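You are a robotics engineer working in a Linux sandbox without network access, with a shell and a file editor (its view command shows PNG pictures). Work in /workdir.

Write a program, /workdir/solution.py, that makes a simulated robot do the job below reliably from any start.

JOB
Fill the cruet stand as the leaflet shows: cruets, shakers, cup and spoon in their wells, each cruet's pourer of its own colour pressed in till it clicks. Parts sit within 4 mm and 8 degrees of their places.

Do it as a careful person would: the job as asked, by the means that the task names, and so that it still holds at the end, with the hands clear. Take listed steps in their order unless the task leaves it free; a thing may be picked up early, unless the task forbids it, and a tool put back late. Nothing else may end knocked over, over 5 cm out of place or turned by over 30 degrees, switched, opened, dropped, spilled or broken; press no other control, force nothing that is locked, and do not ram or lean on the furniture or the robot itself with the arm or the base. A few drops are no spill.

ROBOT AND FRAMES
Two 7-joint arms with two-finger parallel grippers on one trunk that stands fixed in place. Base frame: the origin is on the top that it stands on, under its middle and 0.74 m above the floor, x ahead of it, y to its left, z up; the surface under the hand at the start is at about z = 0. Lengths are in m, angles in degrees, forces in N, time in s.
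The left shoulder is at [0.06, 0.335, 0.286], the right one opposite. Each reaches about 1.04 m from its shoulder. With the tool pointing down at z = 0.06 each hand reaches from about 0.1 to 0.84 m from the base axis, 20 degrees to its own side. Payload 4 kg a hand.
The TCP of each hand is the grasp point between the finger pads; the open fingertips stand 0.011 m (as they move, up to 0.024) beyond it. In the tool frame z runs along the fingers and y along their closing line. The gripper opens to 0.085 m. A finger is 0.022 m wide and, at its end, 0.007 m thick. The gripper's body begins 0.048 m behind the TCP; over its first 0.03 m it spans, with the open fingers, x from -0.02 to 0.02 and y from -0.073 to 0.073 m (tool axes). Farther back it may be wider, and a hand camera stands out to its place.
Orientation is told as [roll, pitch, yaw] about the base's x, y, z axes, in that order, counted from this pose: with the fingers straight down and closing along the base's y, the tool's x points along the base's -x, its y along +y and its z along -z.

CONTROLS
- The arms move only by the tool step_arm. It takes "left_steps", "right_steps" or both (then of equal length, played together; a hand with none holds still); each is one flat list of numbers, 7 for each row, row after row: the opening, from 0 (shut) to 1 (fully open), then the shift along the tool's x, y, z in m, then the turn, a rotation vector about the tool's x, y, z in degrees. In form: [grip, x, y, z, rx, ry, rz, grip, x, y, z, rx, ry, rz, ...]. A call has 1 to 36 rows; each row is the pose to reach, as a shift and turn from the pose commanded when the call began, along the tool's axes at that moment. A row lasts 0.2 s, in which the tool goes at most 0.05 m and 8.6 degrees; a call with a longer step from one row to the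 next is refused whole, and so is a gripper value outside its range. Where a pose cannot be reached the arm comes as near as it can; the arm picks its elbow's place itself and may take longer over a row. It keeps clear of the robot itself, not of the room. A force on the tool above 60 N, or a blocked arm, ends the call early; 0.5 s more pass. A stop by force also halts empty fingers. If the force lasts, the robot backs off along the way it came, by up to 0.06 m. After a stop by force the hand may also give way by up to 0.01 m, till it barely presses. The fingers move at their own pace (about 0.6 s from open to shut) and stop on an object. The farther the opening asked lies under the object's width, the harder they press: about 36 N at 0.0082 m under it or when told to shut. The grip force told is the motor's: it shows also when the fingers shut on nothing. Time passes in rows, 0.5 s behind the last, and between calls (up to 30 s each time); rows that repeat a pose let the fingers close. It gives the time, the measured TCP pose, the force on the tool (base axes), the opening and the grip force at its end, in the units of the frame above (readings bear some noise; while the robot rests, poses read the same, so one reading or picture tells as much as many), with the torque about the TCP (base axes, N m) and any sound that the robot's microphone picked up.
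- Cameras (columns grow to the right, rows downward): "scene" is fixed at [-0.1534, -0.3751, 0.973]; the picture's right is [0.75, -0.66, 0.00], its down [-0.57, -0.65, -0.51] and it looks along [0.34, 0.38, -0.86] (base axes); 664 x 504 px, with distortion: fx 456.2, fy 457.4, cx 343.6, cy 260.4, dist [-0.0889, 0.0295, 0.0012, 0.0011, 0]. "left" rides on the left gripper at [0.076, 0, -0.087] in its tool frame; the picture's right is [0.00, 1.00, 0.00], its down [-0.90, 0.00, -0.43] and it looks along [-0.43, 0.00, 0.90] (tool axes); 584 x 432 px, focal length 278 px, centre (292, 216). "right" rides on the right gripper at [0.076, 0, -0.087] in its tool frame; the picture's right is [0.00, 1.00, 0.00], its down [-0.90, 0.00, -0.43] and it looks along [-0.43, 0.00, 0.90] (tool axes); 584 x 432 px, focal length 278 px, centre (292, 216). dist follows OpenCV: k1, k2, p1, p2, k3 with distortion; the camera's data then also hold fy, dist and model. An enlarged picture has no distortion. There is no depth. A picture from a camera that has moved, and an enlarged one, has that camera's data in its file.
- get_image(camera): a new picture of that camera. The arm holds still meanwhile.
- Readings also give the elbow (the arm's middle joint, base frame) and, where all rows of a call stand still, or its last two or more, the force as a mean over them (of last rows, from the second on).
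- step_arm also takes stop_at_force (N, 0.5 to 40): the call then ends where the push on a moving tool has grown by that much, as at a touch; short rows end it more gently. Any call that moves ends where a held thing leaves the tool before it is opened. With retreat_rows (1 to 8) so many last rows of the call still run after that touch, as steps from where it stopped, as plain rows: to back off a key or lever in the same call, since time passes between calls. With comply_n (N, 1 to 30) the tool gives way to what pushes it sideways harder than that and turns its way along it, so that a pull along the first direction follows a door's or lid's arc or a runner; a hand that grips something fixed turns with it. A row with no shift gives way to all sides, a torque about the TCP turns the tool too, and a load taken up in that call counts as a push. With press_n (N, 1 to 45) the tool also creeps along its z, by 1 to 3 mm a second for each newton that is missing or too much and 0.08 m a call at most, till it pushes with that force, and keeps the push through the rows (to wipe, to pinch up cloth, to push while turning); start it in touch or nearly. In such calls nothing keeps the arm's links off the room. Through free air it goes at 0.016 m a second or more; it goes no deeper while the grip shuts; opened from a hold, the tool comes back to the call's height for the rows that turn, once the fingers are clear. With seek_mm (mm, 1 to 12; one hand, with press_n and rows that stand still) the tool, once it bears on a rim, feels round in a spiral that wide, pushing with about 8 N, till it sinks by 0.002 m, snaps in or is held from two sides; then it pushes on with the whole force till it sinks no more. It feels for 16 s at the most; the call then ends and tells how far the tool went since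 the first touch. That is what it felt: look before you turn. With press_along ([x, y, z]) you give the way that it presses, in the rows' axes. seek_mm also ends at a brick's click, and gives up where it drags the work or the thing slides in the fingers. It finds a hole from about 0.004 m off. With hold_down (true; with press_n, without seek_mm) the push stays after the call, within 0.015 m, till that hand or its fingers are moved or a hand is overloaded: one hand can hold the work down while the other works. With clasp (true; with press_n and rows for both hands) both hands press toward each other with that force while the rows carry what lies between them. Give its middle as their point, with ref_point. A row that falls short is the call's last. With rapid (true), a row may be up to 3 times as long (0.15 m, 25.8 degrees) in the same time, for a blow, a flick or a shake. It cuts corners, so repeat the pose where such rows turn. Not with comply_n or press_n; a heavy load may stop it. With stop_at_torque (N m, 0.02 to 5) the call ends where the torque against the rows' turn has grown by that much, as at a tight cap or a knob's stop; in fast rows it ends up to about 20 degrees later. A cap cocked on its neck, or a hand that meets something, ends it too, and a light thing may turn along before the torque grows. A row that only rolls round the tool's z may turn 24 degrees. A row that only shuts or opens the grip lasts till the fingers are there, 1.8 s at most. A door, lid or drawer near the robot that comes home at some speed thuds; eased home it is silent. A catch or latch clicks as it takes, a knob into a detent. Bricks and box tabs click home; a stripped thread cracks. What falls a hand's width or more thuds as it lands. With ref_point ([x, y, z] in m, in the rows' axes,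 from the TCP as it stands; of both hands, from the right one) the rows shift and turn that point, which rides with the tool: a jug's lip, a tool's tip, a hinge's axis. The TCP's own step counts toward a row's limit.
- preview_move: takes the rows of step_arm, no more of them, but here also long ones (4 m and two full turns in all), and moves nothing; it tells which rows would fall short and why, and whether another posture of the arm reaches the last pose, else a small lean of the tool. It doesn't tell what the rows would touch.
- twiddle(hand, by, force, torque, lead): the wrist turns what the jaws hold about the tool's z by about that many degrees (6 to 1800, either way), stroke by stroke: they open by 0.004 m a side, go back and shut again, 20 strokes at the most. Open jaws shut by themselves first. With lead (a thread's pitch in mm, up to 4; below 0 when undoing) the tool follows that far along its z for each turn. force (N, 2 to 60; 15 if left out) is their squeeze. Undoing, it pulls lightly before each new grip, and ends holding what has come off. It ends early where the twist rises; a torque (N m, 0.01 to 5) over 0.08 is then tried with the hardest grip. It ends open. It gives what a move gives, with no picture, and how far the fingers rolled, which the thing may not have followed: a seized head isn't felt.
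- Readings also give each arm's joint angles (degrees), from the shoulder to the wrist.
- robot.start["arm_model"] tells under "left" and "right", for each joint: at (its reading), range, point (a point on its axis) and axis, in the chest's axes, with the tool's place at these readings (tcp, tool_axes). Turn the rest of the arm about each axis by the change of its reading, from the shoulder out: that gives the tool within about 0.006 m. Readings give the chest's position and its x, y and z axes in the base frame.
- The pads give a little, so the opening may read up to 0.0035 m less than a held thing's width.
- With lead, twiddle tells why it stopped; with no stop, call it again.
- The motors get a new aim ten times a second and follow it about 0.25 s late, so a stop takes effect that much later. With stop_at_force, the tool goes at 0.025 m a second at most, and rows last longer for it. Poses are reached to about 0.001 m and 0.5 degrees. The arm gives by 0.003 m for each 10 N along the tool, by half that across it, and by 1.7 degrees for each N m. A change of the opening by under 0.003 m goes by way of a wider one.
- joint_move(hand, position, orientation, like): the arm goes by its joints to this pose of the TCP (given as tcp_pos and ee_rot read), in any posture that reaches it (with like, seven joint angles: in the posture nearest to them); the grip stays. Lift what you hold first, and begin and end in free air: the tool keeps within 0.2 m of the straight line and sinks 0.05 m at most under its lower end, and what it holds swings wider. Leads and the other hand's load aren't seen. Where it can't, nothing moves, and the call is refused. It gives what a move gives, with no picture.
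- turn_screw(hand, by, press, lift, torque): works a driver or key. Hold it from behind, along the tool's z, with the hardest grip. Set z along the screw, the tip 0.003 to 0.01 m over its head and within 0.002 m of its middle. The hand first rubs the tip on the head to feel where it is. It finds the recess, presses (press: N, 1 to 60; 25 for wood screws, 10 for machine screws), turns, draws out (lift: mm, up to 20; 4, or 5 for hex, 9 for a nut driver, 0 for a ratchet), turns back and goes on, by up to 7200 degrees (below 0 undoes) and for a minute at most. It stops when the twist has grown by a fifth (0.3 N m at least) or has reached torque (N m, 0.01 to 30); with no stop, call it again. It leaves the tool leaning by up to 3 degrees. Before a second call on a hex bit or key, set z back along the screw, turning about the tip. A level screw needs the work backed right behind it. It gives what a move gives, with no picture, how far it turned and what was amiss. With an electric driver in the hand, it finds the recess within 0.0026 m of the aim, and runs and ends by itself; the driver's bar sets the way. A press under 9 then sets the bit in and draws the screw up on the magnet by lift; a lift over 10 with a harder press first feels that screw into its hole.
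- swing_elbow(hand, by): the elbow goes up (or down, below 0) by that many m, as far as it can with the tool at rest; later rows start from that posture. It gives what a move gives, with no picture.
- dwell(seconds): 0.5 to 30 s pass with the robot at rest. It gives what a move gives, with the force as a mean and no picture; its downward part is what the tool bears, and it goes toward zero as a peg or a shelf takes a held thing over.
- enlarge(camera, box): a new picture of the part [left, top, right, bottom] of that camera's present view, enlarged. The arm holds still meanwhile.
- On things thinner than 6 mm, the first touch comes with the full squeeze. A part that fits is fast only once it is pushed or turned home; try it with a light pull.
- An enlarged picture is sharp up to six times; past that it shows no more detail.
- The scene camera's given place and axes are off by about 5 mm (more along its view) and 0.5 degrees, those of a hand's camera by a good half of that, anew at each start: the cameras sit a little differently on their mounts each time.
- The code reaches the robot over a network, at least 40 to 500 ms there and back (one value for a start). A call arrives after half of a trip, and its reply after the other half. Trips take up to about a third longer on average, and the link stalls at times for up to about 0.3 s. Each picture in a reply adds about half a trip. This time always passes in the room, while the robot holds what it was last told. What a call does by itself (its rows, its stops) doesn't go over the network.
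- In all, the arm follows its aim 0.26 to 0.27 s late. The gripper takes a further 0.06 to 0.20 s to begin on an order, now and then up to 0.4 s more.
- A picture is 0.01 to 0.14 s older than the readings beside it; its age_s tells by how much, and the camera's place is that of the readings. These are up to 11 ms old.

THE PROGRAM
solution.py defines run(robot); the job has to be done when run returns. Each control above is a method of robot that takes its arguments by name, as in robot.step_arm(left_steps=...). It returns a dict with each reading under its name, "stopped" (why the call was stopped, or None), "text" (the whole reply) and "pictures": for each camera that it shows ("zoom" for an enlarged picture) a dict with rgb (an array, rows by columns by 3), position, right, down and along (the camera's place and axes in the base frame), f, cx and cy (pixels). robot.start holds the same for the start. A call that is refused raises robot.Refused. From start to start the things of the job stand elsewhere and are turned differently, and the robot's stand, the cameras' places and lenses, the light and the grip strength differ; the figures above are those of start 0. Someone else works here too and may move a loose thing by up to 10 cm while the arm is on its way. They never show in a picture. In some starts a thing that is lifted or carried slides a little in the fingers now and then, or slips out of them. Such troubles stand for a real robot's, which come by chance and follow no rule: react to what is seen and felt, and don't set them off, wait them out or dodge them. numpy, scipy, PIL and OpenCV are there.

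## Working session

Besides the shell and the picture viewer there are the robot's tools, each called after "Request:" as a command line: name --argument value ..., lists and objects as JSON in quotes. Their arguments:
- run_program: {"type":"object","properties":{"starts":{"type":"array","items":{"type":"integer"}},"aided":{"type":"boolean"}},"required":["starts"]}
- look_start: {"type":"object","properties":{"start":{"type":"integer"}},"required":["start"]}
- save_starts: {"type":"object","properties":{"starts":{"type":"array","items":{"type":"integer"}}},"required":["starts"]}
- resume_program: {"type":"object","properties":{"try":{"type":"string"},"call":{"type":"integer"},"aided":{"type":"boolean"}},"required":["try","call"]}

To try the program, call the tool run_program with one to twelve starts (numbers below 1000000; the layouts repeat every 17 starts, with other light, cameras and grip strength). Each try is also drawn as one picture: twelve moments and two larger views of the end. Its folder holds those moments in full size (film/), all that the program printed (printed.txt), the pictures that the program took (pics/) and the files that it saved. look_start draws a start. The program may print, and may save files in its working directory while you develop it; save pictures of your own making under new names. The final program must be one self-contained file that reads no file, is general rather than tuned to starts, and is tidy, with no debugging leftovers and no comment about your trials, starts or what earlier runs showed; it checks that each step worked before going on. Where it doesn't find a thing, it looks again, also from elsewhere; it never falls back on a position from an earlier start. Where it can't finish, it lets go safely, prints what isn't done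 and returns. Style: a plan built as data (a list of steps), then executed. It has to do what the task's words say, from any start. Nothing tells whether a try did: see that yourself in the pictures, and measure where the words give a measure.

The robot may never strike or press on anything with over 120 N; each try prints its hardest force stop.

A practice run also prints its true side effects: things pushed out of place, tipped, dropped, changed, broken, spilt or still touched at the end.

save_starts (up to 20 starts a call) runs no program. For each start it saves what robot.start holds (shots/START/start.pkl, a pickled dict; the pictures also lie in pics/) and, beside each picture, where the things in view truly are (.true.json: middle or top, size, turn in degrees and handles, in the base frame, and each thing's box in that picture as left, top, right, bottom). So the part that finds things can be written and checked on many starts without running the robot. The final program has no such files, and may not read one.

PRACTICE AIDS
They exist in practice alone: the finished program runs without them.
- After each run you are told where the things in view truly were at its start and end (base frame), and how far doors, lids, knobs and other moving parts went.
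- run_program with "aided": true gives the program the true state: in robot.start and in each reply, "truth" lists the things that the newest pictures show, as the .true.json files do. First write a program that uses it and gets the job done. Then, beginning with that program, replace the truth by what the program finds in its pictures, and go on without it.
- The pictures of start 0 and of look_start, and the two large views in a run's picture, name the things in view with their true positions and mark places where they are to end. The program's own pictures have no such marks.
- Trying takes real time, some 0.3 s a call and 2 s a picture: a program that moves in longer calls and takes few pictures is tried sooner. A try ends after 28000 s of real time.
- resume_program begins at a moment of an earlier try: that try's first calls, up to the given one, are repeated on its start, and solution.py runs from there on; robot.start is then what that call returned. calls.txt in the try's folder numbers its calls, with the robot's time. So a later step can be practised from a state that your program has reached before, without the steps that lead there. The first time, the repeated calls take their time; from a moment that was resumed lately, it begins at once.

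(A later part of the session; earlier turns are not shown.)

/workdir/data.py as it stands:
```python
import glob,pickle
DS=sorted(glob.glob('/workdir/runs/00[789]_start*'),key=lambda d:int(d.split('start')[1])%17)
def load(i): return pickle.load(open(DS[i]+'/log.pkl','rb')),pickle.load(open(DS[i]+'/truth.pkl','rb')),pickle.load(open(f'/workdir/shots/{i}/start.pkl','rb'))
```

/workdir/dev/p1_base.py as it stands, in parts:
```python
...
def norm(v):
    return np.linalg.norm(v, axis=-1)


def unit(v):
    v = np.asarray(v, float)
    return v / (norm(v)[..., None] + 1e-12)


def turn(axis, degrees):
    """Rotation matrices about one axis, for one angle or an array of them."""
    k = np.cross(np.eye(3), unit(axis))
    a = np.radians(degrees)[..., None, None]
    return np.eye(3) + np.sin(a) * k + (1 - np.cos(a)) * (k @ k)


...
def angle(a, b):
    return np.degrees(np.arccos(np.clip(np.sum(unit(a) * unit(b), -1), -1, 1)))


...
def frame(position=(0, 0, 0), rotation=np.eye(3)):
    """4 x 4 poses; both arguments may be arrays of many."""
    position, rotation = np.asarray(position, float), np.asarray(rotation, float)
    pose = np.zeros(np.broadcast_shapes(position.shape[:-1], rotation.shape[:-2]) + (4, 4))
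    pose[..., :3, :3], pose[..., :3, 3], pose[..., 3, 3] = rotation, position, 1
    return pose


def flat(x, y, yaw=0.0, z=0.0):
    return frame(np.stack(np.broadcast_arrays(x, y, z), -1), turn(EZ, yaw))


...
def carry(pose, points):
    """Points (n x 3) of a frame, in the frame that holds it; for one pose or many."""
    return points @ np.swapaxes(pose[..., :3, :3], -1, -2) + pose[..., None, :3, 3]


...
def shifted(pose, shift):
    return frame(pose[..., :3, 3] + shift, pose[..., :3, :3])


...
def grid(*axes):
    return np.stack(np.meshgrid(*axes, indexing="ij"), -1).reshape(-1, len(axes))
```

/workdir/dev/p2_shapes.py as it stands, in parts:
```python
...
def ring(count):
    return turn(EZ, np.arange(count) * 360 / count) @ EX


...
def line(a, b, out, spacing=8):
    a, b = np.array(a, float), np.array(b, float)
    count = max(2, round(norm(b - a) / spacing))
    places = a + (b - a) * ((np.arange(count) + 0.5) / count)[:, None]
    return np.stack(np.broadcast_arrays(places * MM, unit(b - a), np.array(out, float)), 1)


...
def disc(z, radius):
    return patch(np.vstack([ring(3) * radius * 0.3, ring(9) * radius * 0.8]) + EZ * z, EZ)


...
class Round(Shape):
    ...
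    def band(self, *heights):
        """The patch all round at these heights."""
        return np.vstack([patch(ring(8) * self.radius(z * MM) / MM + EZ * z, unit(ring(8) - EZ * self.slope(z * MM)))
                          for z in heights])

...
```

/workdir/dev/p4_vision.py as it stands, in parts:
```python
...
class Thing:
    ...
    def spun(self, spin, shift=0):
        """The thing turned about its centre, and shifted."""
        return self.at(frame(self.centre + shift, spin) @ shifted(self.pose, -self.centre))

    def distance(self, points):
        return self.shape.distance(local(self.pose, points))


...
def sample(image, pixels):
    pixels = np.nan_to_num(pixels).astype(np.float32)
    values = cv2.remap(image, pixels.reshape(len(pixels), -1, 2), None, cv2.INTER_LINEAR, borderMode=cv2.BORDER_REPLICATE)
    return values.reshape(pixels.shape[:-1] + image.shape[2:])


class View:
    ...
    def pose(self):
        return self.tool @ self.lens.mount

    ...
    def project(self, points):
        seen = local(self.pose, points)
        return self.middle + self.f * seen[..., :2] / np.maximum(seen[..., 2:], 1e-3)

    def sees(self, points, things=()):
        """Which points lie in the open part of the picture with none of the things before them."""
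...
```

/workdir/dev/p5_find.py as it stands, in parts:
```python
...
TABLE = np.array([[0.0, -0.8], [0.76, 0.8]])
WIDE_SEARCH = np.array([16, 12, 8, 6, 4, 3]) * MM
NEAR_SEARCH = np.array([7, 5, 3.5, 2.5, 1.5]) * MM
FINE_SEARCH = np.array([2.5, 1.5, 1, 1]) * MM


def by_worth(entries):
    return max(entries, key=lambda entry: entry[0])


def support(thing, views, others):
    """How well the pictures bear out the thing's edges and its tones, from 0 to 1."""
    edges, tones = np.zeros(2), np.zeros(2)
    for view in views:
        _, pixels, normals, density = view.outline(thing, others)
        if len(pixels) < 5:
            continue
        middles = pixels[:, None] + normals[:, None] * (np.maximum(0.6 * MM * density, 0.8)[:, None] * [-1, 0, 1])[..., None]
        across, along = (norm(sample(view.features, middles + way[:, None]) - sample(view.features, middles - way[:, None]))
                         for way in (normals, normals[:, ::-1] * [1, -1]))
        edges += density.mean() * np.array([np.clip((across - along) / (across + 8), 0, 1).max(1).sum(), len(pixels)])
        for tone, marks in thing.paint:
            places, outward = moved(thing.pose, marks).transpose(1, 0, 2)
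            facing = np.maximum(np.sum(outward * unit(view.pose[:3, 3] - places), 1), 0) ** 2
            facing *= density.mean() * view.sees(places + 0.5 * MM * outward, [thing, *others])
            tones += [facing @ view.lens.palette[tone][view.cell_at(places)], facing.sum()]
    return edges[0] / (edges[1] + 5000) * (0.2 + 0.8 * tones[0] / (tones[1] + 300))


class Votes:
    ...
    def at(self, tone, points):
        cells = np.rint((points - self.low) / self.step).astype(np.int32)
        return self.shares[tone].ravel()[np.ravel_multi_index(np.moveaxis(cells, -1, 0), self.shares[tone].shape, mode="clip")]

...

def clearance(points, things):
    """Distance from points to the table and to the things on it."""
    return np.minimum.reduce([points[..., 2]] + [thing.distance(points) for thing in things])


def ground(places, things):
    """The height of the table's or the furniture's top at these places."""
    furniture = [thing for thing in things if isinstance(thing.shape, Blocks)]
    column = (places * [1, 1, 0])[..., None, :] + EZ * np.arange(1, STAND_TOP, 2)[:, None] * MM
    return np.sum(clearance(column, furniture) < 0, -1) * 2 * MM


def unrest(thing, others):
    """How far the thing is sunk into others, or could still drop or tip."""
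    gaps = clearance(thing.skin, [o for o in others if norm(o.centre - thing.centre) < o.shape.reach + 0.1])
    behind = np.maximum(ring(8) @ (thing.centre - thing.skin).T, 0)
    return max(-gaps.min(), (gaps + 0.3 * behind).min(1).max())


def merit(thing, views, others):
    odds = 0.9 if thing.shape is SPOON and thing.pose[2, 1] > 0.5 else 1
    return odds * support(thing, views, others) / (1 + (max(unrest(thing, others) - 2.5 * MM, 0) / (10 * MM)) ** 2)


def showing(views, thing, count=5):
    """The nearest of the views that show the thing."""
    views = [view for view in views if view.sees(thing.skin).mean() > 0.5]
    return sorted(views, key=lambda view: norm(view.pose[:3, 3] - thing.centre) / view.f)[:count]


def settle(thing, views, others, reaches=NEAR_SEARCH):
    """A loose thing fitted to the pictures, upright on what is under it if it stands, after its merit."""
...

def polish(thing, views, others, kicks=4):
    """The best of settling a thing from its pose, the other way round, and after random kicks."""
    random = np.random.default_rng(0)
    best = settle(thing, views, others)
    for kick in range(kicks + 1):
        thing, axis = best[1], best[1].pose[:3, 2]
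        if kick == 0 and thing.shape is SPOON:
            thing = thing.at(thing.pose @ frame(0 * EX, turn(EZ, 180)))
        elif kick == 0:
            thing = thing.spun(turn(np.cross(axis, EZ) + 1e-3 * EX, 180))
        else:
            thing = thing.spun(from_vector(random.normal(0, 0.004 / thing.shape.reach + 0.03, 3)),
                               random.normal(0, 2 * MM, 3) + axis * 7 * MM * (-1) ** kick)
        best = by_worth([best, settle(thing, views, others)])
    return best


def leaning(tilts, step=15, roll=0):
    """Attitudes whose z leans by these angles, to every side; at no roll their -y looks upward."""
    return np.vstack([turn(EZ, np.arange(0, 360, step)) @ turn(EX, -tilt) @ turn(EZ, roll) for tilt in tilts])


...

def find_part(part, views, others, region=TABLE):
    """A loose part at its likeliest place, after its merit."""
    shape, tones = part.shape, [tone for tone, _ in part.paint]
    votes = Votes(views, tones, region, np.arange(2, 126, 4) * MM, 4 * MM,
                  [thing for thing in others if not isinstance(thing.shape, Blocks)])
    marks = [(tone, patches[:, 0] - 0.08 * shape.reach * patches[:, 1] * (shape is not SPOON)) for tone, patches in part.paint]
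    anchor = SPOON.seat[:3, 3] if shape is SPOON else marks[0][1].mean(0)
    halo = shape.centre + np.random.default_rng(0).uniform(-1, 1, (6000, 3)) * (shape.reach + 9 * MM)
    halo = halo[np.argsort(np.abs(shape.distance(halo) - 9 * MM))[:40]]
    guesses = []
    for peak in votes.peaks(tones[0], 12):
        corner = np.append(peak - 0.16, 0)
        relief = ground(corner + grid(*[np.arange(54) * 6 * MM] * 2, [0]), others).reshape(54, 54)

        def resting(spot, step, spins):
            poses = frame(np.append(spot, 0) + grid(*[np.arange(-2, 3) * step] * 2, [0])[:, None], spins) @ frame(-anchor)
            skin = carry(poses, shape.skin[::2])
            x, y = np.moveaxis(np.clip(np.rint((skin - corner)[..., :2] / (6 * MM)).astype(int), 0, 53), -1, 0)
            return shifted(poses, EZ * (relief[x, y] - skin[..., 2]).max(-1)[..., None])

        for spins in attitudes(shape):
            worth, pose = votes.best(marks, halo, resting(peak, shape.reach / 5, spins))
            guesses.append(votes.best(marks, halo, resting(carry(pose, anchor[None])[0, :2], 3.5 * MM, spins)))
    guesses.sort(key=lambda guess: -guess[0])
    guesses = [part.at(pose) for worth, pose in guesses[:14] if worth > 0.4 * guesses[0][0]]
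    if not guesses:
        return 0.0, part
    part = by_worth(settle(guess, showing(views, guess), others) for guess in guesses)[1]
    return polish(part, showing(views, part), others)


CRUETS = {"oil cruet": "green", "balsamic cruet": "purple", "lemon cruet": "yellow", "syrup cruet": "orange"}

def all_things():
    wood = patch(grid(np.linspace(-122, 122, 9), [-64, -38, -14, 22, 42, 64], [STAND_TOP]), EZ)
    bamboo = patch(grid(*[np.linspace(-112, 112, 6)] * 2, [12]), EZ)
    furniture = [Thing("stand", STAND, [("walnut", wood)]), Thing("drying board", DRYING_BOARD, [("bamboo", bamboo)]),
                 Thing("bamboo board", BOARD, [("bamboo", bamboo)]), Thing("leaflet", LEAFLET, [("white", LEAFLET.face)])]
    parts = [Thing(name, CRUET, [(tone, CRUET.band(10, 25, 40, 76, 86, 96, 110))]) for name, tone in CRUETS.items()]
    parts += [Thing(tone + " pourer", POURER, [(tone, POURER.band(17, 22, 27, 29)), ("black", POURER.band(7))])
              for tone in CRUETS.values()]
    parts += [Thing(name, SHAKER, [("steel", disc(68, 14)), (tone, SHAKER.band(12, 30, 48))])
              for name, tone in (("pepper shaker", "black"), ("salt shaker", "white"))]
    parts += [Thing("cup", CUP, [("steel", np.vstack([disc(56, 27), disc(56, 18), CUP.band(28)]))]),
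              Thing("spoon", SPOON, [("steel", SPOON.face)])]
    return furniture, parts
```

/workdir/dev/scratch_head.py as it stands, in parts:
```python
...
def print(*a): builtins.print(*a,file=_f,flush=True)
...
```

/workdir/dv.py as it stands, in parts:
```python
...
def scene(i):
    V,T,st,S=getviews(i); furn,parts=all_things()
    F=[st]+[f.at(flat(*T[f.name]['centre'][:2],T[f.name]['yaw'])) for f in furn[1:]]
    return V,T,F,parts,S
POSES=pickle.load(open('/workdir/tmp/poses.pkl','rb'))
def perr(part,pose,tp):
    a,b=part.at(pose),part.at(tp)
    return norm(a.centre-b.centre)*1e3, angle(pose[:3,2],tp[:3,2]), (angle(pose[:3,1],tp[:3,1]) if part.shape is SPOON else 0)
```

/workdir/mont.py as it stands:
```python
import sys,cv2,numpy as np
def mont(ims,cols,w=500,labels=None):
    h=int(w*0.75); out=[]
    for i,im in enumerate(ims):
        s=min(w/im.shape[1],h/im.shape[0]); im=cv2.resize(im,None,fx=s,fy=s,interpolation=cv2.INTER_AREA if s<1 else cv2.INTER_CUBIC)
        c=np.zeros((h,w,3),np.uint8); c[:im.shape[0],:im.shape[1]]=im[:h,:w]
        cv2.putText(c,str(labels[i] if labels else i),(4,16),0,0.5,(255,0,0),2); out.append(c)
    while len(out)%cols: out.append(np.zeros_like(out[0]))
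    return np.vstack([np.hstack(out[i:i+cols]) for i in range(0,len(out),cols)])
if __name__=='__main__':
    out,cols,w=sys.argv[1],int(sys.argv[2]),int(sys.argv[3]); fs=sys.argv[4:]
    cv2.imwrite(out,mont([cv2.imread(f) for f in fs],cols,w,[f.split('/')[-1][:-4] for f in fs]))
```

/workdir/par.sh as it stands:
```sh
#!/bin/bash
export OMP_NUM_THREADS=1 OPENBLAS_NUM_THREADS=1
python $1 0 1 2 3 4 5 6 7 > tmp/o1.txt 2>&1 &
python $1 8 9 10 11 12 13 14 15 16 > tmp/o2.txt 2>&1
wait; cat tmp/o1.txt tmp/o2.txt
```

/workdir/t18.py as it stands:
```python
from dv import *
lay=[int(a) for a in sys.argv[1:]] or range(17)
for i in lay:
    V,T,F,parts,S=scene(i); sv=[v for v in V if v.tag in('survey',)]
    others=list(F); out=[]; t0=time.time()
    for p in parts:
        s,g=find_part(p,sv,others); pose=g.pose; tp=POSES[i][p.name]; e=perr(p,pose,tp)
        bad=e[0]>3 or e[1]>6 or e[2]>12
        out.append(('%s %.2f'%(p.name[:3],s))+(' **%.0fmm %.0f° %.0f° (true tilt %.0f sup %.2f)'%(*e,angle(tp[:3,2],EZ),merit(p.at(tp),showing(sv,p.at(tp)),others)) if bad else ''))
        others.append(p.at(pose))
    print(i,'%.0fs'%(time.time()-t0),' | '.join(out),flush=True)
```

View /workdir/tmp/a.png

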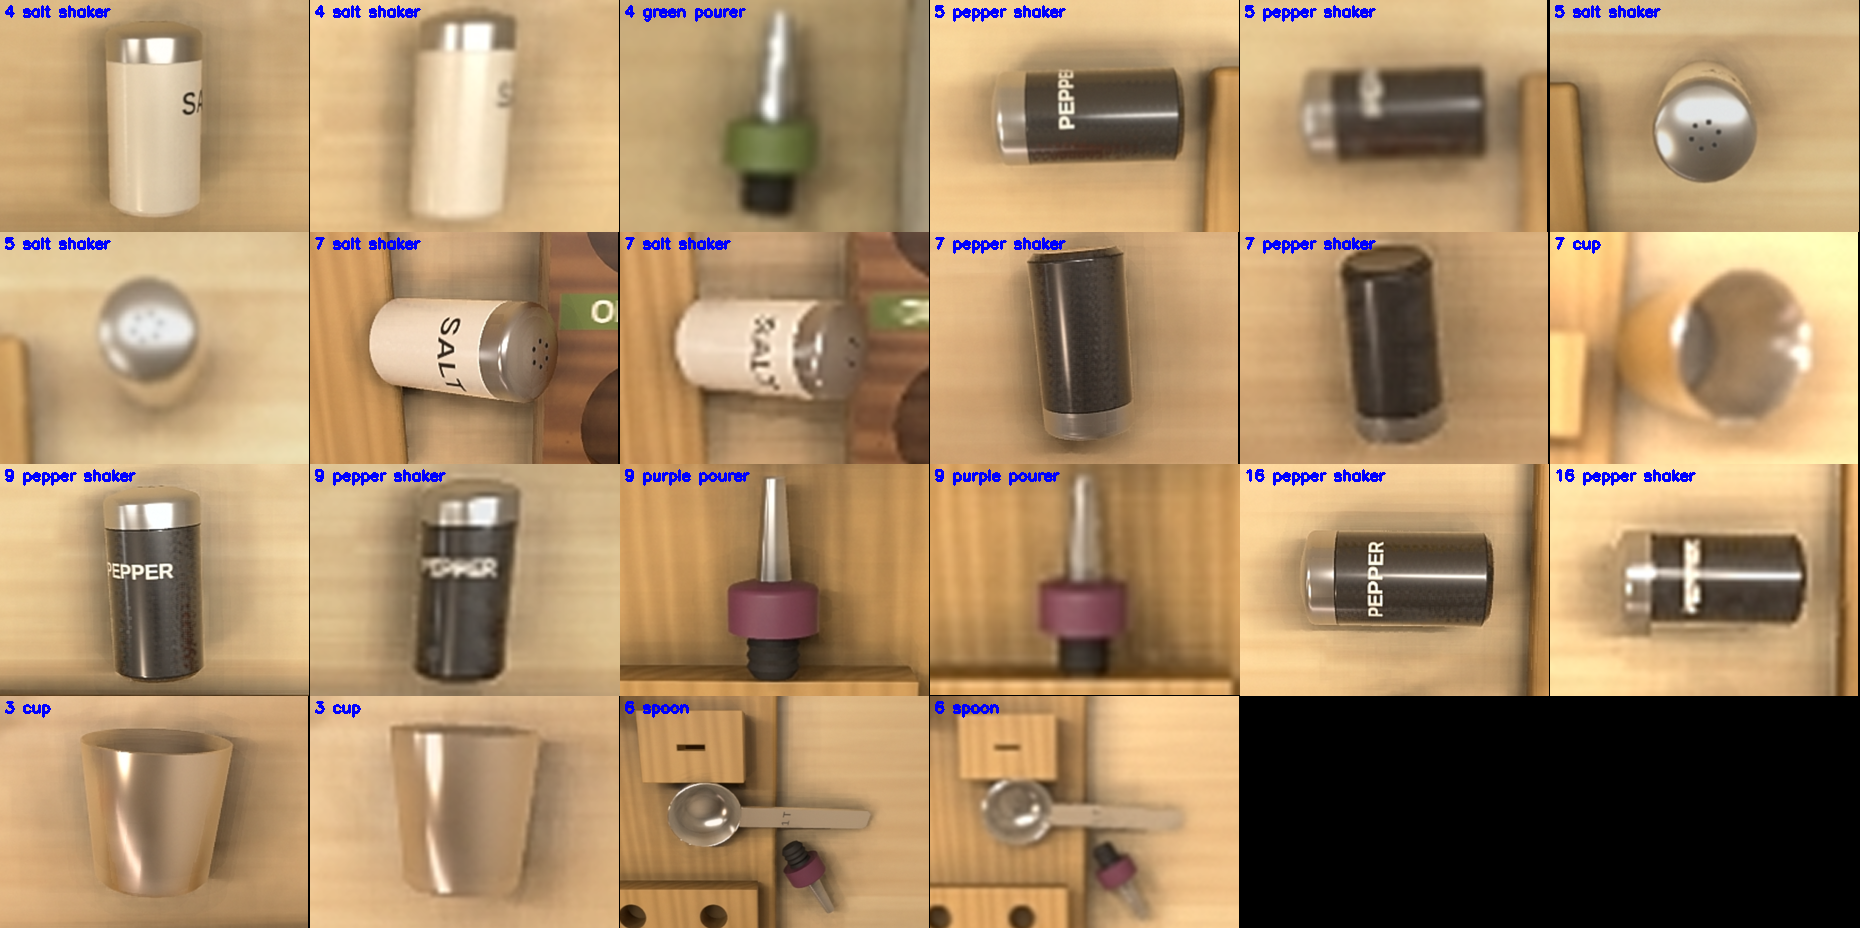

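```bash
cd /workdir && python - <<'EOF'
s=open('dev/p5_find.py').read()
s=s.replace("edges, tones = np.zeros(2), np.zeros(2)","edges, tones = np.zeros(2), np.zeros((len(thing.paint), 2))")
s=s.replace("for tone, marks in thing.paint:\n            places, outward","for total, (tone, marks) in zip(tones, thing.paint):\n            places, outward")
s=s.replace("            tones += [facing","            total += [facing")
s=s.replace("    return edges[0] / (edges[1] + 5000) * (0.2 + 0.8 * tones[0] / (tones[1] + 300))","    tones = 0.15 + 0.85 * (tones[:, 0] + 50) / (tones[:, 1] + 100)\n    return edges[0] / (edges[1] + 5000) * np.exp(np.log(tones).mean())")
a=s.index("def polish("); b=s.index("def leaning")
s=s[:a]+'''def polish(thing, views, others):
    """The best of settling a thing either way round, also from a little along its axis."""
    found = []
    for reverse in (False, True):
        if reverse and thing.shape is SPOON:
            thing = thing.at(thing.pose @ frame(0 * EX, turn(EZ, 180)))
        elif reverse:
            thing = thing.spun(turn(np.cross(thing.pose[:3, 2], EZ) + 1e-3 * EX, 180))
        for slide in (0, -8 * MM, 8 * MM):
            found.append(settle(thing.at(shifted(thing.pose, slide * thing.pose[:3, 2])), views, others))
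    return by_worth(found)


'''+s[b:]
s=s.replace(".reshape(54, 54)\n",".reshape(54, 54)\n        relief = ndimage.minimum_filter(relief, 3)\n")
s=s.replace('''    return polish(part, showing(views, part), others)
''','''    views = showing(views, part)
    best = polish(part, views, others)
    if best[0] < CLEAR:
        for spin in np.vstack([leaning((20, 50, 86), 30)]):
            guess = part.at(frame(part.centre, spin) @ frame(-shape.centre))
            best = by_worth([best, settle(guess, views, others, WIDE_SEARCH[1:])])
        best = polish(best[1], views, others)
    return best
''')
s=s.replace('[("steel", disc(68, 14)), (tone, SHAKER.band(12, 30, 48))]','[("steel", np.vstack([disc(68, 14), SHAKER.band(60)])), (tone, SHAKER.band(5, 20, 34, 51))]')
s=s.replace('(("pepper shaker", "black"), ("salt shaker", "white"))','(("salt shaker", "white"), ("pepper shaker", "black"))')
s=s.replace("FINE_SEARCH = np.array([2.5, 1.5, 1, 1]) * MM\n","FINE_SEARCH = np.array([2.5, 1.5, 1, 1]) * MM\nCLEAR = 0.28\n")
open('dev/p5_find.py','w').write(s)
EOF
./par.sh t18.py
```

```text
0 27s oil 0.47 | bal 0.48 | lem 0.47 | syr 0.54 | gre 0.29 **6mm 37° 0° (true tilt 1 sup 0.20) | pur 0.22 | yel 0.25 | ora 0.34 | sal 0.30 | pep 0.53 | cup 0.44 | spo 0.43
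1 26s oil 0.52 | bal 0.42 | lem 0.43 | syr 0.52 | gre 0.29 **6mm 39° 0° (true tilt 0 sup 0.22) | pur 0.31 **7mm 40° 0° (true tilt 0 sup 0.21) | yel 0.44 | ora 0.24 | sal 0.42 | pep 0.34 | cup 0.57 | spo 0.42
2 22s oil 0.48 | bal 0.45 | lem 0.38 | syr 0.49 | gre 0.39 | pur 0.37 | yel 0.30 **2mm 6° 0° (true tilt 0 sup 0.20) | ora 0.32 | sal 0.26 **407mm 80° 0° (true tilt 1 sup 0.25) | pep 0.44 | cup 0.48 | spo 0.38
3 30s oil 0.48 | bal 0.41 | lem 0.49 | syr 0.56 | gre 0.30 **5mm 28° 0° (true tilt 0 sup 0.21) | pur 0.21 | yel 0.42 | ora 0.41 | sal 0.37 | pep 0.30 | cup 0.28 | spo 0.59
4 22s oil 0.37 | bal 0.35 | lem 0.50 | syr 0.52 | gre 0.28 **9mm 52° 0° (true tilt 93 sup 0.39) | pur 0.38 | yel 0.24 | ora 0.37 | sal 0.46 | pep 0.49 | cup 0.45 | spo 0.47
5 24s oil 0.53 | bal 0.45 | lem 0.48 | syr 0.56 | gre 0.34 | pur 0.20 | yel 0.38 | ora 0.38 | sal 0.28 | pep 0.37 | cup 0.45 | spo 0.47
6 28s oil 0.38 | bal 0.46 | lem 0.38 | syr 0.51 | gre 0.35 | pur 0.34 | yel 0.23 **6mm 36° 0° (true tilt 1 sup 0.19) | ora 0.20 | sal 0.38 | pep 0.47 | cup 0.47 | spo 0.23 **1086mm 94° 151° (true tilt 76 sup 0.31)
7 31s oil 0.54 | bal 0.46 | lem 0.43 | syr 0.55 | gre 0.38 | pur 0.39 | yel 0.35 | ora 0.20 | sal 0.44 | pep 0.51 | cup 0.35 | spo 0.48
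8 25s oil 0.46 | bal 0.40 | lem 0.45 | syr 0.53 | gre 0.28 **5mm 31° 0° (true tilt 0 sup 0.20) | pur 0.39 | yel 0.24 **5mm 43° 0° (true tilt 0 sup 0.19) | ora 0.32 **1mm 12° 0° (true tilt 0 sup 0.20) | sal 0.40 | pep 0.38 | cup 0.43 | spo 0.48
9 23s oil 0.43 | bal 0.47 | lem 0.50 | syr 0.49 | gre 0.28 **6mm 43° 0° (true tilt 0 sup 0.21) | pur 0.20 **17mm 80° 0° (true tilt 94 sup 0.35) | yel 0.33 | ora 0.42 | sal 0.41 | pep 0.46 | cup 0.47 | spo 0.55
10 30s oil 0.48 | bal 0.41 | lem 0.43 | syr 0.51 | gre 0.34 | pur 0.39 | yel 0.28 | ora 0.22 | sal 0.46 | pep 0.36 | cup 0.38 | spo 0.54
11 28s oil 0.49 | bal 0.44 | lem 0.47 | syr 0.52 | gre 0.29 **7mm 35° 0° (true tilt 0 sup 0.21) | pur 0.44 | yel 0.41 | ora 0.24 | sal 0.46 | pep 0.44 | cup 0.47 | spo 0.51
12 24s oil 0.47 | bal 0.41 | lem 0.51 | syr 0.54 | gre 0.28 **5mm 16° 0° (true tilt 0 sup 0.24) | pur 0.45 | yel 0.30 | ora 0.39 | sal 0.44 | pep 0.38 | cup 0.43 | spo 0.48
13 29s oil 0.51 | bal 0.49 | lem 0.50 | syr 0.55 | gre 0.28 **6mm 35° 0° (true tilt 0 sup 0.19) | pur 0.39 | yel 0.32 **1mm 9° 0° (true tilt 0 sup 0.22) | ora 0.25 | sal 0.34 | pep 0.35 | cup 0.46 | spo 0.35
14 28s oil 0.52 | bal 0.56 | lem 0.51 | syr 0.52 | gre 0.35 | pur 0.25 | yel 0.39 | ora 0.43 | sal 0.44 | pep 0.44 | cup 0.40 | spo 0.57
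15 23s oil 0.38 | bal 0.45 | lem 0.40 | syr 0.53 | gre 0.30 | pur 0.35 | yel 0.37 | ora 0.31 | sal 0.38 | pep 0.42 | cup 0.49 | spo 0.55
16 18s oil 0.50 | bal 0.53 | lem 0.49 | syr 0.54 | gre 0.47 | pur 0.47 | yel 0.29 | ora 0.38 | sal 0.49 | pep 0.50 | cup 0.45 | spo 0.46
```

```bash
cd /workdir && cat > t20.py <<'EOF'
from dv import *
ims=[];lab=[]
for i in range(17):
    V,T,F,parts,S=scene(i); sv=[v for v in V if v.tag=='survey']
    xs,ys=np.arange(0.05,0.6,0.002),np.arange(0.9,-0.9,-0.002)
    P=grid(xs[::-1],ys,[0]); acc=np.zeros((len(P),3)); n=np.zeros(len(P))
    for v in sv:
        px=v.project(P).reshape(len(xs),len(ys),2); m=(sample(v.open,px)>0).ravel(); acc+=sample(v.rgb,px).reshape(-1,3)*m[:,None]; n+=m
    im=(acc/np.maximum(n,1)[:,None]).reshape(len(xs),len(ys),3)[...,::-1].astype(np.uint8).copy()
    cv2.putText(im,str(i),(5,20),0,0.7,(255,0,0),2)
    for y in np.arange(-0.8,0.81,0.1): cv2.line(im,(int((0.9-y)/0.002),0),(int((0.9-y)/0.002),6),(0,0,255),1)
    ims.append(cv2.resize(im,None,fx=0.7,fy=0.7,interpolation=cv2.INTER_AREA))
ims.append(ims[0]*0)
cv2.imwrite('tmp/a.png',np.vstack([np.hstack(ims[k:k+3]) for k in range(0,18,3)]))
EOF
python t20.py
```

```text
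(no output)
```

View /workdir/tmp/a.png

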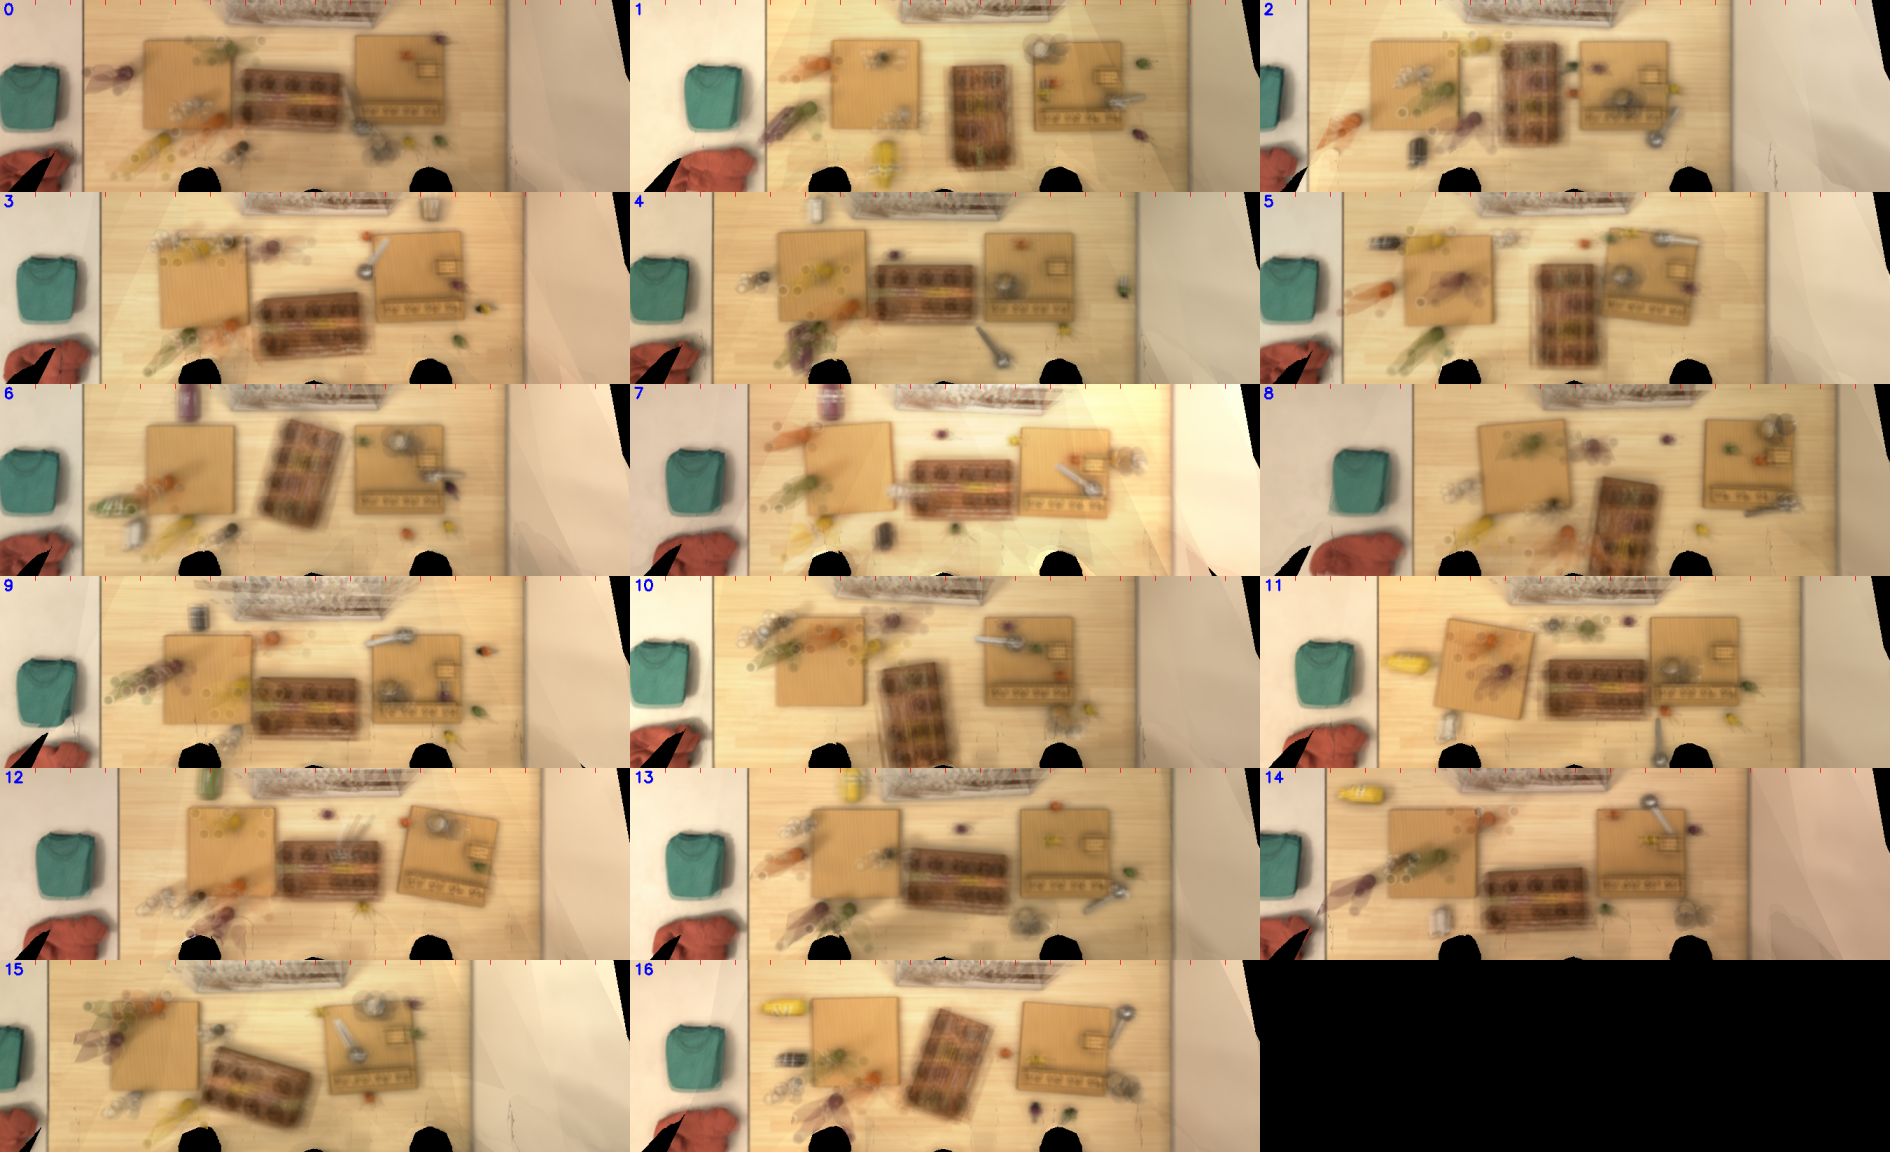

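```bash
cd /workdir && python - <<'EOF'
s=open('dev/p5_find.py').read()
s=s.replace("facing = np.maximum(np.sum(outward * unit(view.pose[:3, 3] - places), 1), 0) ** 2","facing = np.maximum(np.sum(outward * unit(view.pose[:3, 3] - places), 1) - 0.25, 0) ** 2")
s=s.replace("""    tones = 0.15 + 0.85 * (tones[:, 0] + 50) / (tones[:, 1] + 100)
    return edges[0] / (edges[1] + 5000) * np.exp(np.log(tones).mean())""","""    shares = 0.2 + 0.8 * tones[:, 0] / (tones[:, 1] + 20)
    return edges[0] / (edges[1] + 5000) * np.exp(np.average(np.log(shares), weights=(tones[:, 1] + 1) ** 0.6))""")
s=s.replace('''def clearance(points, things):
    """Distance from points to the table and to the things on it."""
    return np.minimum.reduce([points[..., 2]] + [thing.distance(points) for thing in things])
''','''def table_ends(views):
    """The y of the wall on the right and of the table's left end: the two long edges that run ahead."""
    ys = np.arange(-0.95, 0.95, 0.003)
    points = grid(np.arange(0.1, 0.62, 0.01), ys, [0]).reshape(-1, len(ys), 3)
    total, count = 0, 0.5
    for view in views:
        seen, features = (sample(image, view.project(points)) for image in (view.open, view.features))
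        seen = seen[:, 4:] * seen[:, :-4]
        total, count = total + seen * norm(features[:, 4:] - features[:, :-4]), count + seen
    strength, ys = np.percentile(total / count, 30, axis=0), ys[2:-2]
    return ys[np.argmax(strength * (ys < -0.35))], ys[np.argmax(strength * (ys > 0.35))]


def clearance(points, things, most=0.09):
    """Distance from points to the table and to the things on it."""
    gaps = np.minimum(points[..., 2], most)
    for thing in things:
        near = points[..., 2] < thing.top + most
        near[near] = norm(points[near] - thing.centre) < thing.shape.reach + most
        if near.any():
            gaps[near] = np.minimum(gaps[near], thing.distance(points[near]))
    return gaps
''')
s=s.replace("    gaps = clearance(thing.skin, [o for o in others if norm(o.centre - thing.centre) < o.shape.reach + 0.1])","    gaps = clearance(thing.skin, others, 0.04)")
s=s.replace("clearance(column, furniture) < 0","clearance(column, furniture, MM) < 0")
s=s.replace('''CRUETS = {''','''def find_parts(parts, views, others, region):
    """Several loose parts; where two claim one place, the one that fits it better gets it."""
    found = [(*find_part(part, views, others, region), len(others)) for part in parts]
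    others, accepted = list(others), []
    while found:
        found.sort(key=lambda entry: entry[0])
        worth, part, known = found.pop()
        rivals = others[known:]
        if rivals and worth > 0 and (worth < CLEAR or any(rival.distance(part.skin).min() < -2 * MM for rival in rivals)):
            found.append((*find_part(part, views, others, region), len(others)))
        elif worth > FAINT:
            accepted.append(part)
            others.append(part)
    return accepted


CRUETS = {''')
s=s.replace("CLEAR = 0.28\n","FAINT, CLEAR = 0.14, 0.28\n")
s=s.replace("def find_part(part, views, others, region=TABLE)","def find_part(part, views, others, region)")
open('dev/p5_find.py','w').write(s)
EOF
cat > t18.py <<'EOF'
from dv import *
lay=[int(a) for a in sys.argv[1:]] or range(17)
for i in lay:
    V,T,F,parts,S=scene(i); sv=[v for v in V if v.tag in('survey',)]
    out=[]; t0=time.time(); ends=table_ends(sv)
    G={g.name:g for g in find_parts(parts,sv,F,np.array([[0.02,ends[0]+0.01],[0.72,ends[1]-0.01]]))}
    for p in parts:
        if p.name not in G: out.append(p.name+' MISSING'); continue
        g=G[p.name]; others=F+[o for o in G.values() if o is not g]
        s=merit(g,showing(sv,g),others); tp=POSES[i][p.name]; e=perr(p,g.pose,tp)
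        bad=e[0]>3 or e[1]>6 or e[2]>12
        out.append(('%s %.2f'%(p.name[:3],s))+(' **%.0fmm %.0f° %.0f° (true tilt %.0f sup %.2f)'%(*e,angle(tp[:3,2],EZ),merit(p.at(tp),showing(sv,p.at(tp)),others)) if bad else ''))
    print(i,'%.0fs'%(time.time()-t0),'ends %.3f %.3f w %.3f'%(*ends,ends[1]-ends[0]),' | '.join(out),flush=True)
EOF
./par.sh t18.py
cat > t21.py <<'EOF'
from dv import *
rows=[]
for i in range(0,17):
    V,T,F,parts,S=scene(i)
    for p in parts[:4]:
        t=T[p.name]
        if t['tilt']>2: continue
        tp=POSES[i][p.name]; g=p.at(flat(*tp[:2,3],t['yaw'],tp[2,3]))
        out=ring(360); pts=out[None]*22.05*MM+EZ*np.arange(40,76,0.5)[::-1,None,None]*MM
        best=np.zeros(360); im=np.zeros((72,360,3))
        for v in V:
            W=carry(g.pose,pts.reshape(-1,3)).reshape(72,360,3); e=v.pose[:3,3]-W[36]
            q=np.sum((out@g.pose[:3,:3].T)*unit(e),1)*v.f/norm(e)*v.sees(W[36],[g])
            m=q>best; im[:,m]=sample(v.rgb,v.project(W))[:,m]; best[m]=q[m]
        rows.append(im[...,::-1].astype(np.uint8))
rows=rows[:48]
ims=[]
for r in rows:
    r=r.copy()
    for a in (210,270,330): cv2.line(r,(a,0),(a,8),(255,0,0),1)
    ims.append(r)
cv2.imwrite('tmp/a.png',np.vstack([np.hstack(ims[k:k+4]) for k in range(0,len(ims)//4*4,4)]))
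EOF
python t21.py
```

```text
0 20s ends -0.554 0.658 w 1.212 oil 0.53 | bal 0.56 | lem 0.52 | syr 0.56 | gre 0.37 | pur 0.42 | yel 0.36 | ora 0.45 | sal 0.41 | pep 0.57 | cup 0.45 | spo 0.43
1 17s ends -0.704 0.508 w 1.212 oil 0.56 | bal 0.44 | lem 0.45 | syr 0.57 | gre 0.42 | pur 0.39 | yel 0.41 **3mm 6° 0° (true tilt 93 sup 0.47) | ora 0.45 | sal 0.51 | pep 0.51 | cup 0.57 | spo 0.42
2 19s ends -0.452 0.757 w 1.209 oil 0.55 | bal 0.52 | lem 0.48 | syr 0.57 | gre 0.33 **7mm 21° 0° (true tilt 92 sup 0.41) | pur 0.48 | yel 0.35 | ora 0.40 | sal 0.38 | pep 0.46 | cup 0.48 | spo 0.39
3 20s ends -0.602 0.607 w 1.209 oil 0.56 | bal 0.50 | lem 0.55 | syr 0.59 | gre 0.39 | pur 0.41 | yel 0.44 | ora 0.54 | sal 0.44 | pep 0.48 | cup 0.31 | spo 0.59
4 21s ends -0.554 0.658 w 1.212 oil 0.45 | bal 0.36 | lem 0.54 | syr 0.55 | gre 0.22 **21mm 83° 0° (true tilt 93 sup 0.41) | pur 0.49 | yel 0.36 | ora 0.48 | sal 0.48 | pep 0.55 | cup 0.46 | spo 0.48
5 15s ends -0.554 0.658 w 1.212 oil 0.58 | bal 0.53 | lem 0.53 | syr 0.61 | gre 0.44 | pur 0.37 | yel 0.49 | ora 0.50 | sal 0.40 | pep 0.37 | cup 0.45 | spo 0.48
6 25s ends -0.554 0.658 w 1.212 oil 0.42 | bal 0.48 | lem 0.42 | syr 0.53 | gre 0.46 | pur 0.36 | yel 0.34 | ora 0.38 | sal 0.43 | pep 0.53 | cup 0.47 | spo 0.19 **14mm 14° 7° (true tilt 76 sup 0.32)
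7 16s ends -0.656 0.556 w 1.212 oil 0.59 | bal 0.48 | lem 0.47 | syr 0.59 | gre 0.43 | pur 0.50 | yel 0.46 | ora 0.37 | sal 0.46 | pep 0.49 | cup 0.35 | spo 0.49
8 19s ends -0.755 0.457 w 1.212 oil 0.52 | bal 0.50 | lem 0.50 | syr 0.56 | gre 0.40 | pur 0.51 | yel 0.34 | ora 0.38 | sal 0.45 | pep 0.49 | cup 0.44 | spo 0.49
9 21s ends -0.605 0.607 w 1.212 oil 0.55 | bal 0.54 | lem 0.53 | syr 0.56 | gre 0.40 | pur 0.24 **16mm 80° 0° (true tilt 94 sup 0.39) | yel 0.39 | ora 0.45 | sal 0.43 | pep 0.46 | cup 0.47 | spo 0.56
10 18s ends -0.554 0.658 w 1.212 oil 0.54 | bal 0.50 | lem 0.50 | syr 0.54 | gre 0.44 | pur 0.52 | yel 0.40 | ora 0.42 | sal 0.49 | pep 0.45 | cup 0.39 | spo 0.54
11 17s ends -0.653 0.559 w 1.212 oil 0.56 | bal 0.51 | lem 0.50 | syr 0.55 | gre 0.40 | pur 0.59 | yel 0.47 | ora 0.43 | sal 0.49 | pep 0.56 | cup 0.47 | spo 0.51
12 17s ends -0.653 0.556 w 1.209 oil 0.49 | bal 0.50 | lem 0.55 | syr 0.57 | gre 0.39 | pur 0.59 | yel 0.44 | ora 0.51 | sal 0.47 | pep 0.50 | cup 0.44 | spo 0.48
13 16s ends -0.656 0.556 w 1.212 oil 0.55 | bal 0.53 | lem 0.53 | syr 0.60 | gre 0.36 | pur 0.51 | yel 0.41 | ora 0.44 | sal 0.45 | pep 0.50 | cup 0.46 | spo 0.36
14 15s ends -0.503 0.706 w 1.209 oil 0.57 | bal 0.62 | lem 0.52 | syr 0.58 | gre 0.46 | pur 0.47 | yel 0.51 | ora 0.56 | sal 0.48 | pep 0.52 | cup 0.40 | spo 0.57
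15 19s ends -0.455 0.757 w 1.212 oil 0.50 | bal 0.52 | lem 0.45 | syr 0.57 | gre 0.38 | pur 0.46 | yel 0.47 | ora 0.37 | sal 0.45 **305mm 0° 0° (true tilt 0 sup 0.42) | pep 0.53 | cup 0.50 | spo 0.56
16 14s ends -0.653 0.556 w 1.209 oil 0.55 | bal 0.59 | lem 0.49 | syr 0.57 | gre 0.48 | pur 0.49 | yel 0.47 | ora 0.49 | sal 0.52 | pep 0.51 | cup 0.45 | spo 0.47
```

View /workdir/tmp/a.png

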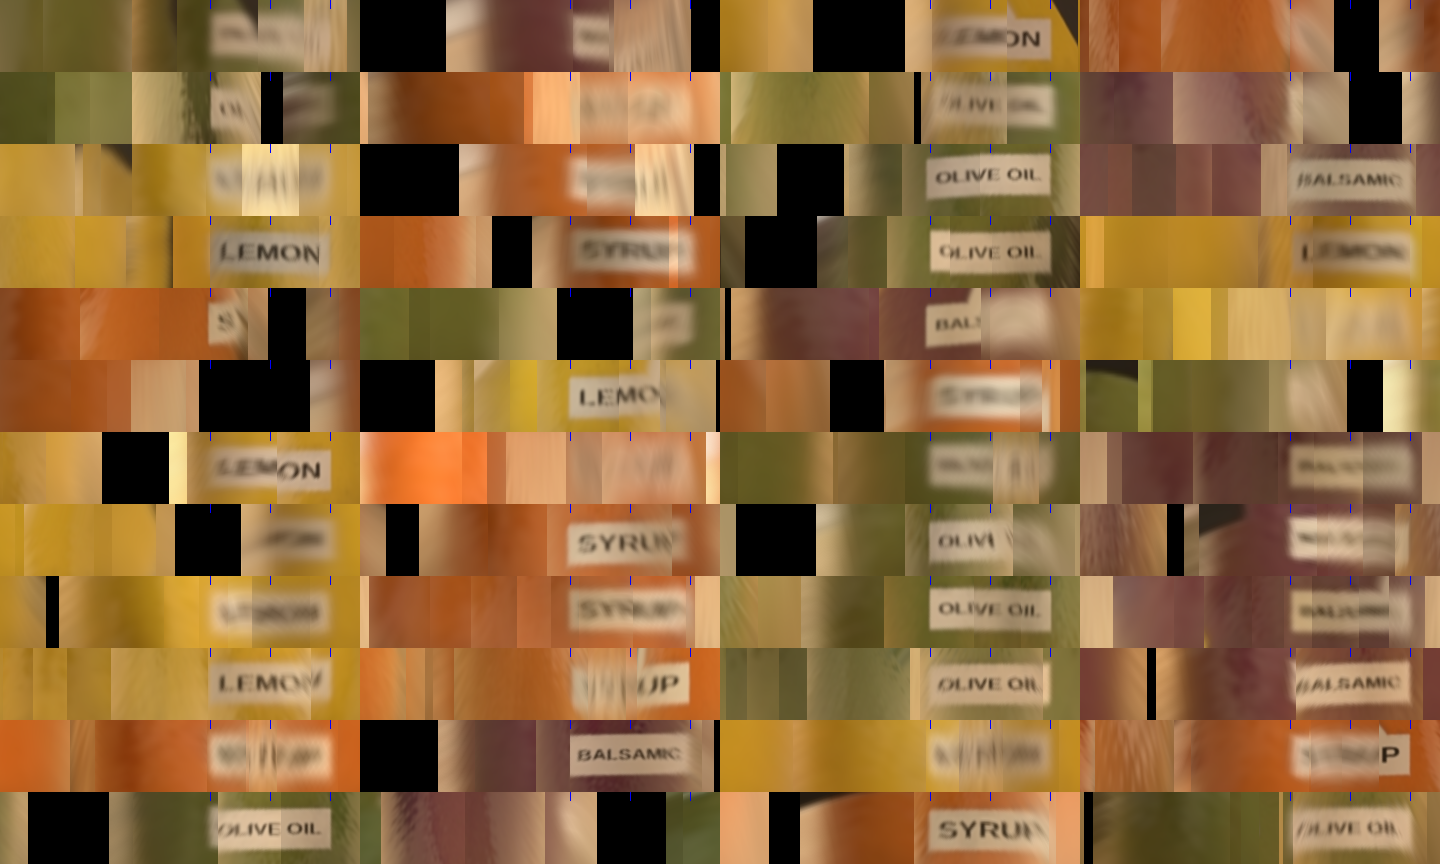

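```bash
cd /workdir && ls runs; ls runs/00[1-3]*/pics | head -60; ls tmp
```

```text
002_start1
003_start4
004_start4
005_start14
006_start14
007_start19
007_start24
008_start17
008_start18
008_start20
008_start21
008_start22
008_start23
008_start25
008_start26
009_start27
009_start28
009_start29
009_start30
009_start31
009_start32
009_start33
010_start0
011_start0
runs/002_start1/pics:
000_left.json
000_left.png
000_right.json
000_right.png
000_scene.json
000_scene.png

runs/003_start4/pics:
000_left.json
000_left.png
000_right.json
000_right.png
000_scene.json
000_scene.png
001_zoom.json
001_zoom.png
002_zoom.json
002_zoom.png
003_zoom.json
003_zoom.png
005_zoom.json
005_zoom.png
006_left.json
006_left.png
a.png
b.png
calib.pkl
o1.txt
o2.txt
poses.pkl
scenes0.png
scenes1.png
scenes2.png
```

```bash
cd /workdir && ls runs/004_start4/pics | grep png; python mont.py tmp/a.png 3 640 runs/003_start4/pics/00[1235]_zoom.png $(ls runs/004_start4/pics/*zoom.png | head -5)
```

```text
000_left.png
000_right.png
000_scene.png
002_zoom.png
003_zoom.png
004_zoom.png
005_zoom.png
006_zoom.png
010_left.png
011_zoom.png
015_left.png
016_zoom.png
019_left.png
021_zoom.png
025_right.png
026_zoom.png
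030_right.png
031_zoom.png
035_right.png
036_zoom.png
039_right.png
040_zoom.png
044_right.png
045_zoom.png
049_right.png
050_zoom.png
```

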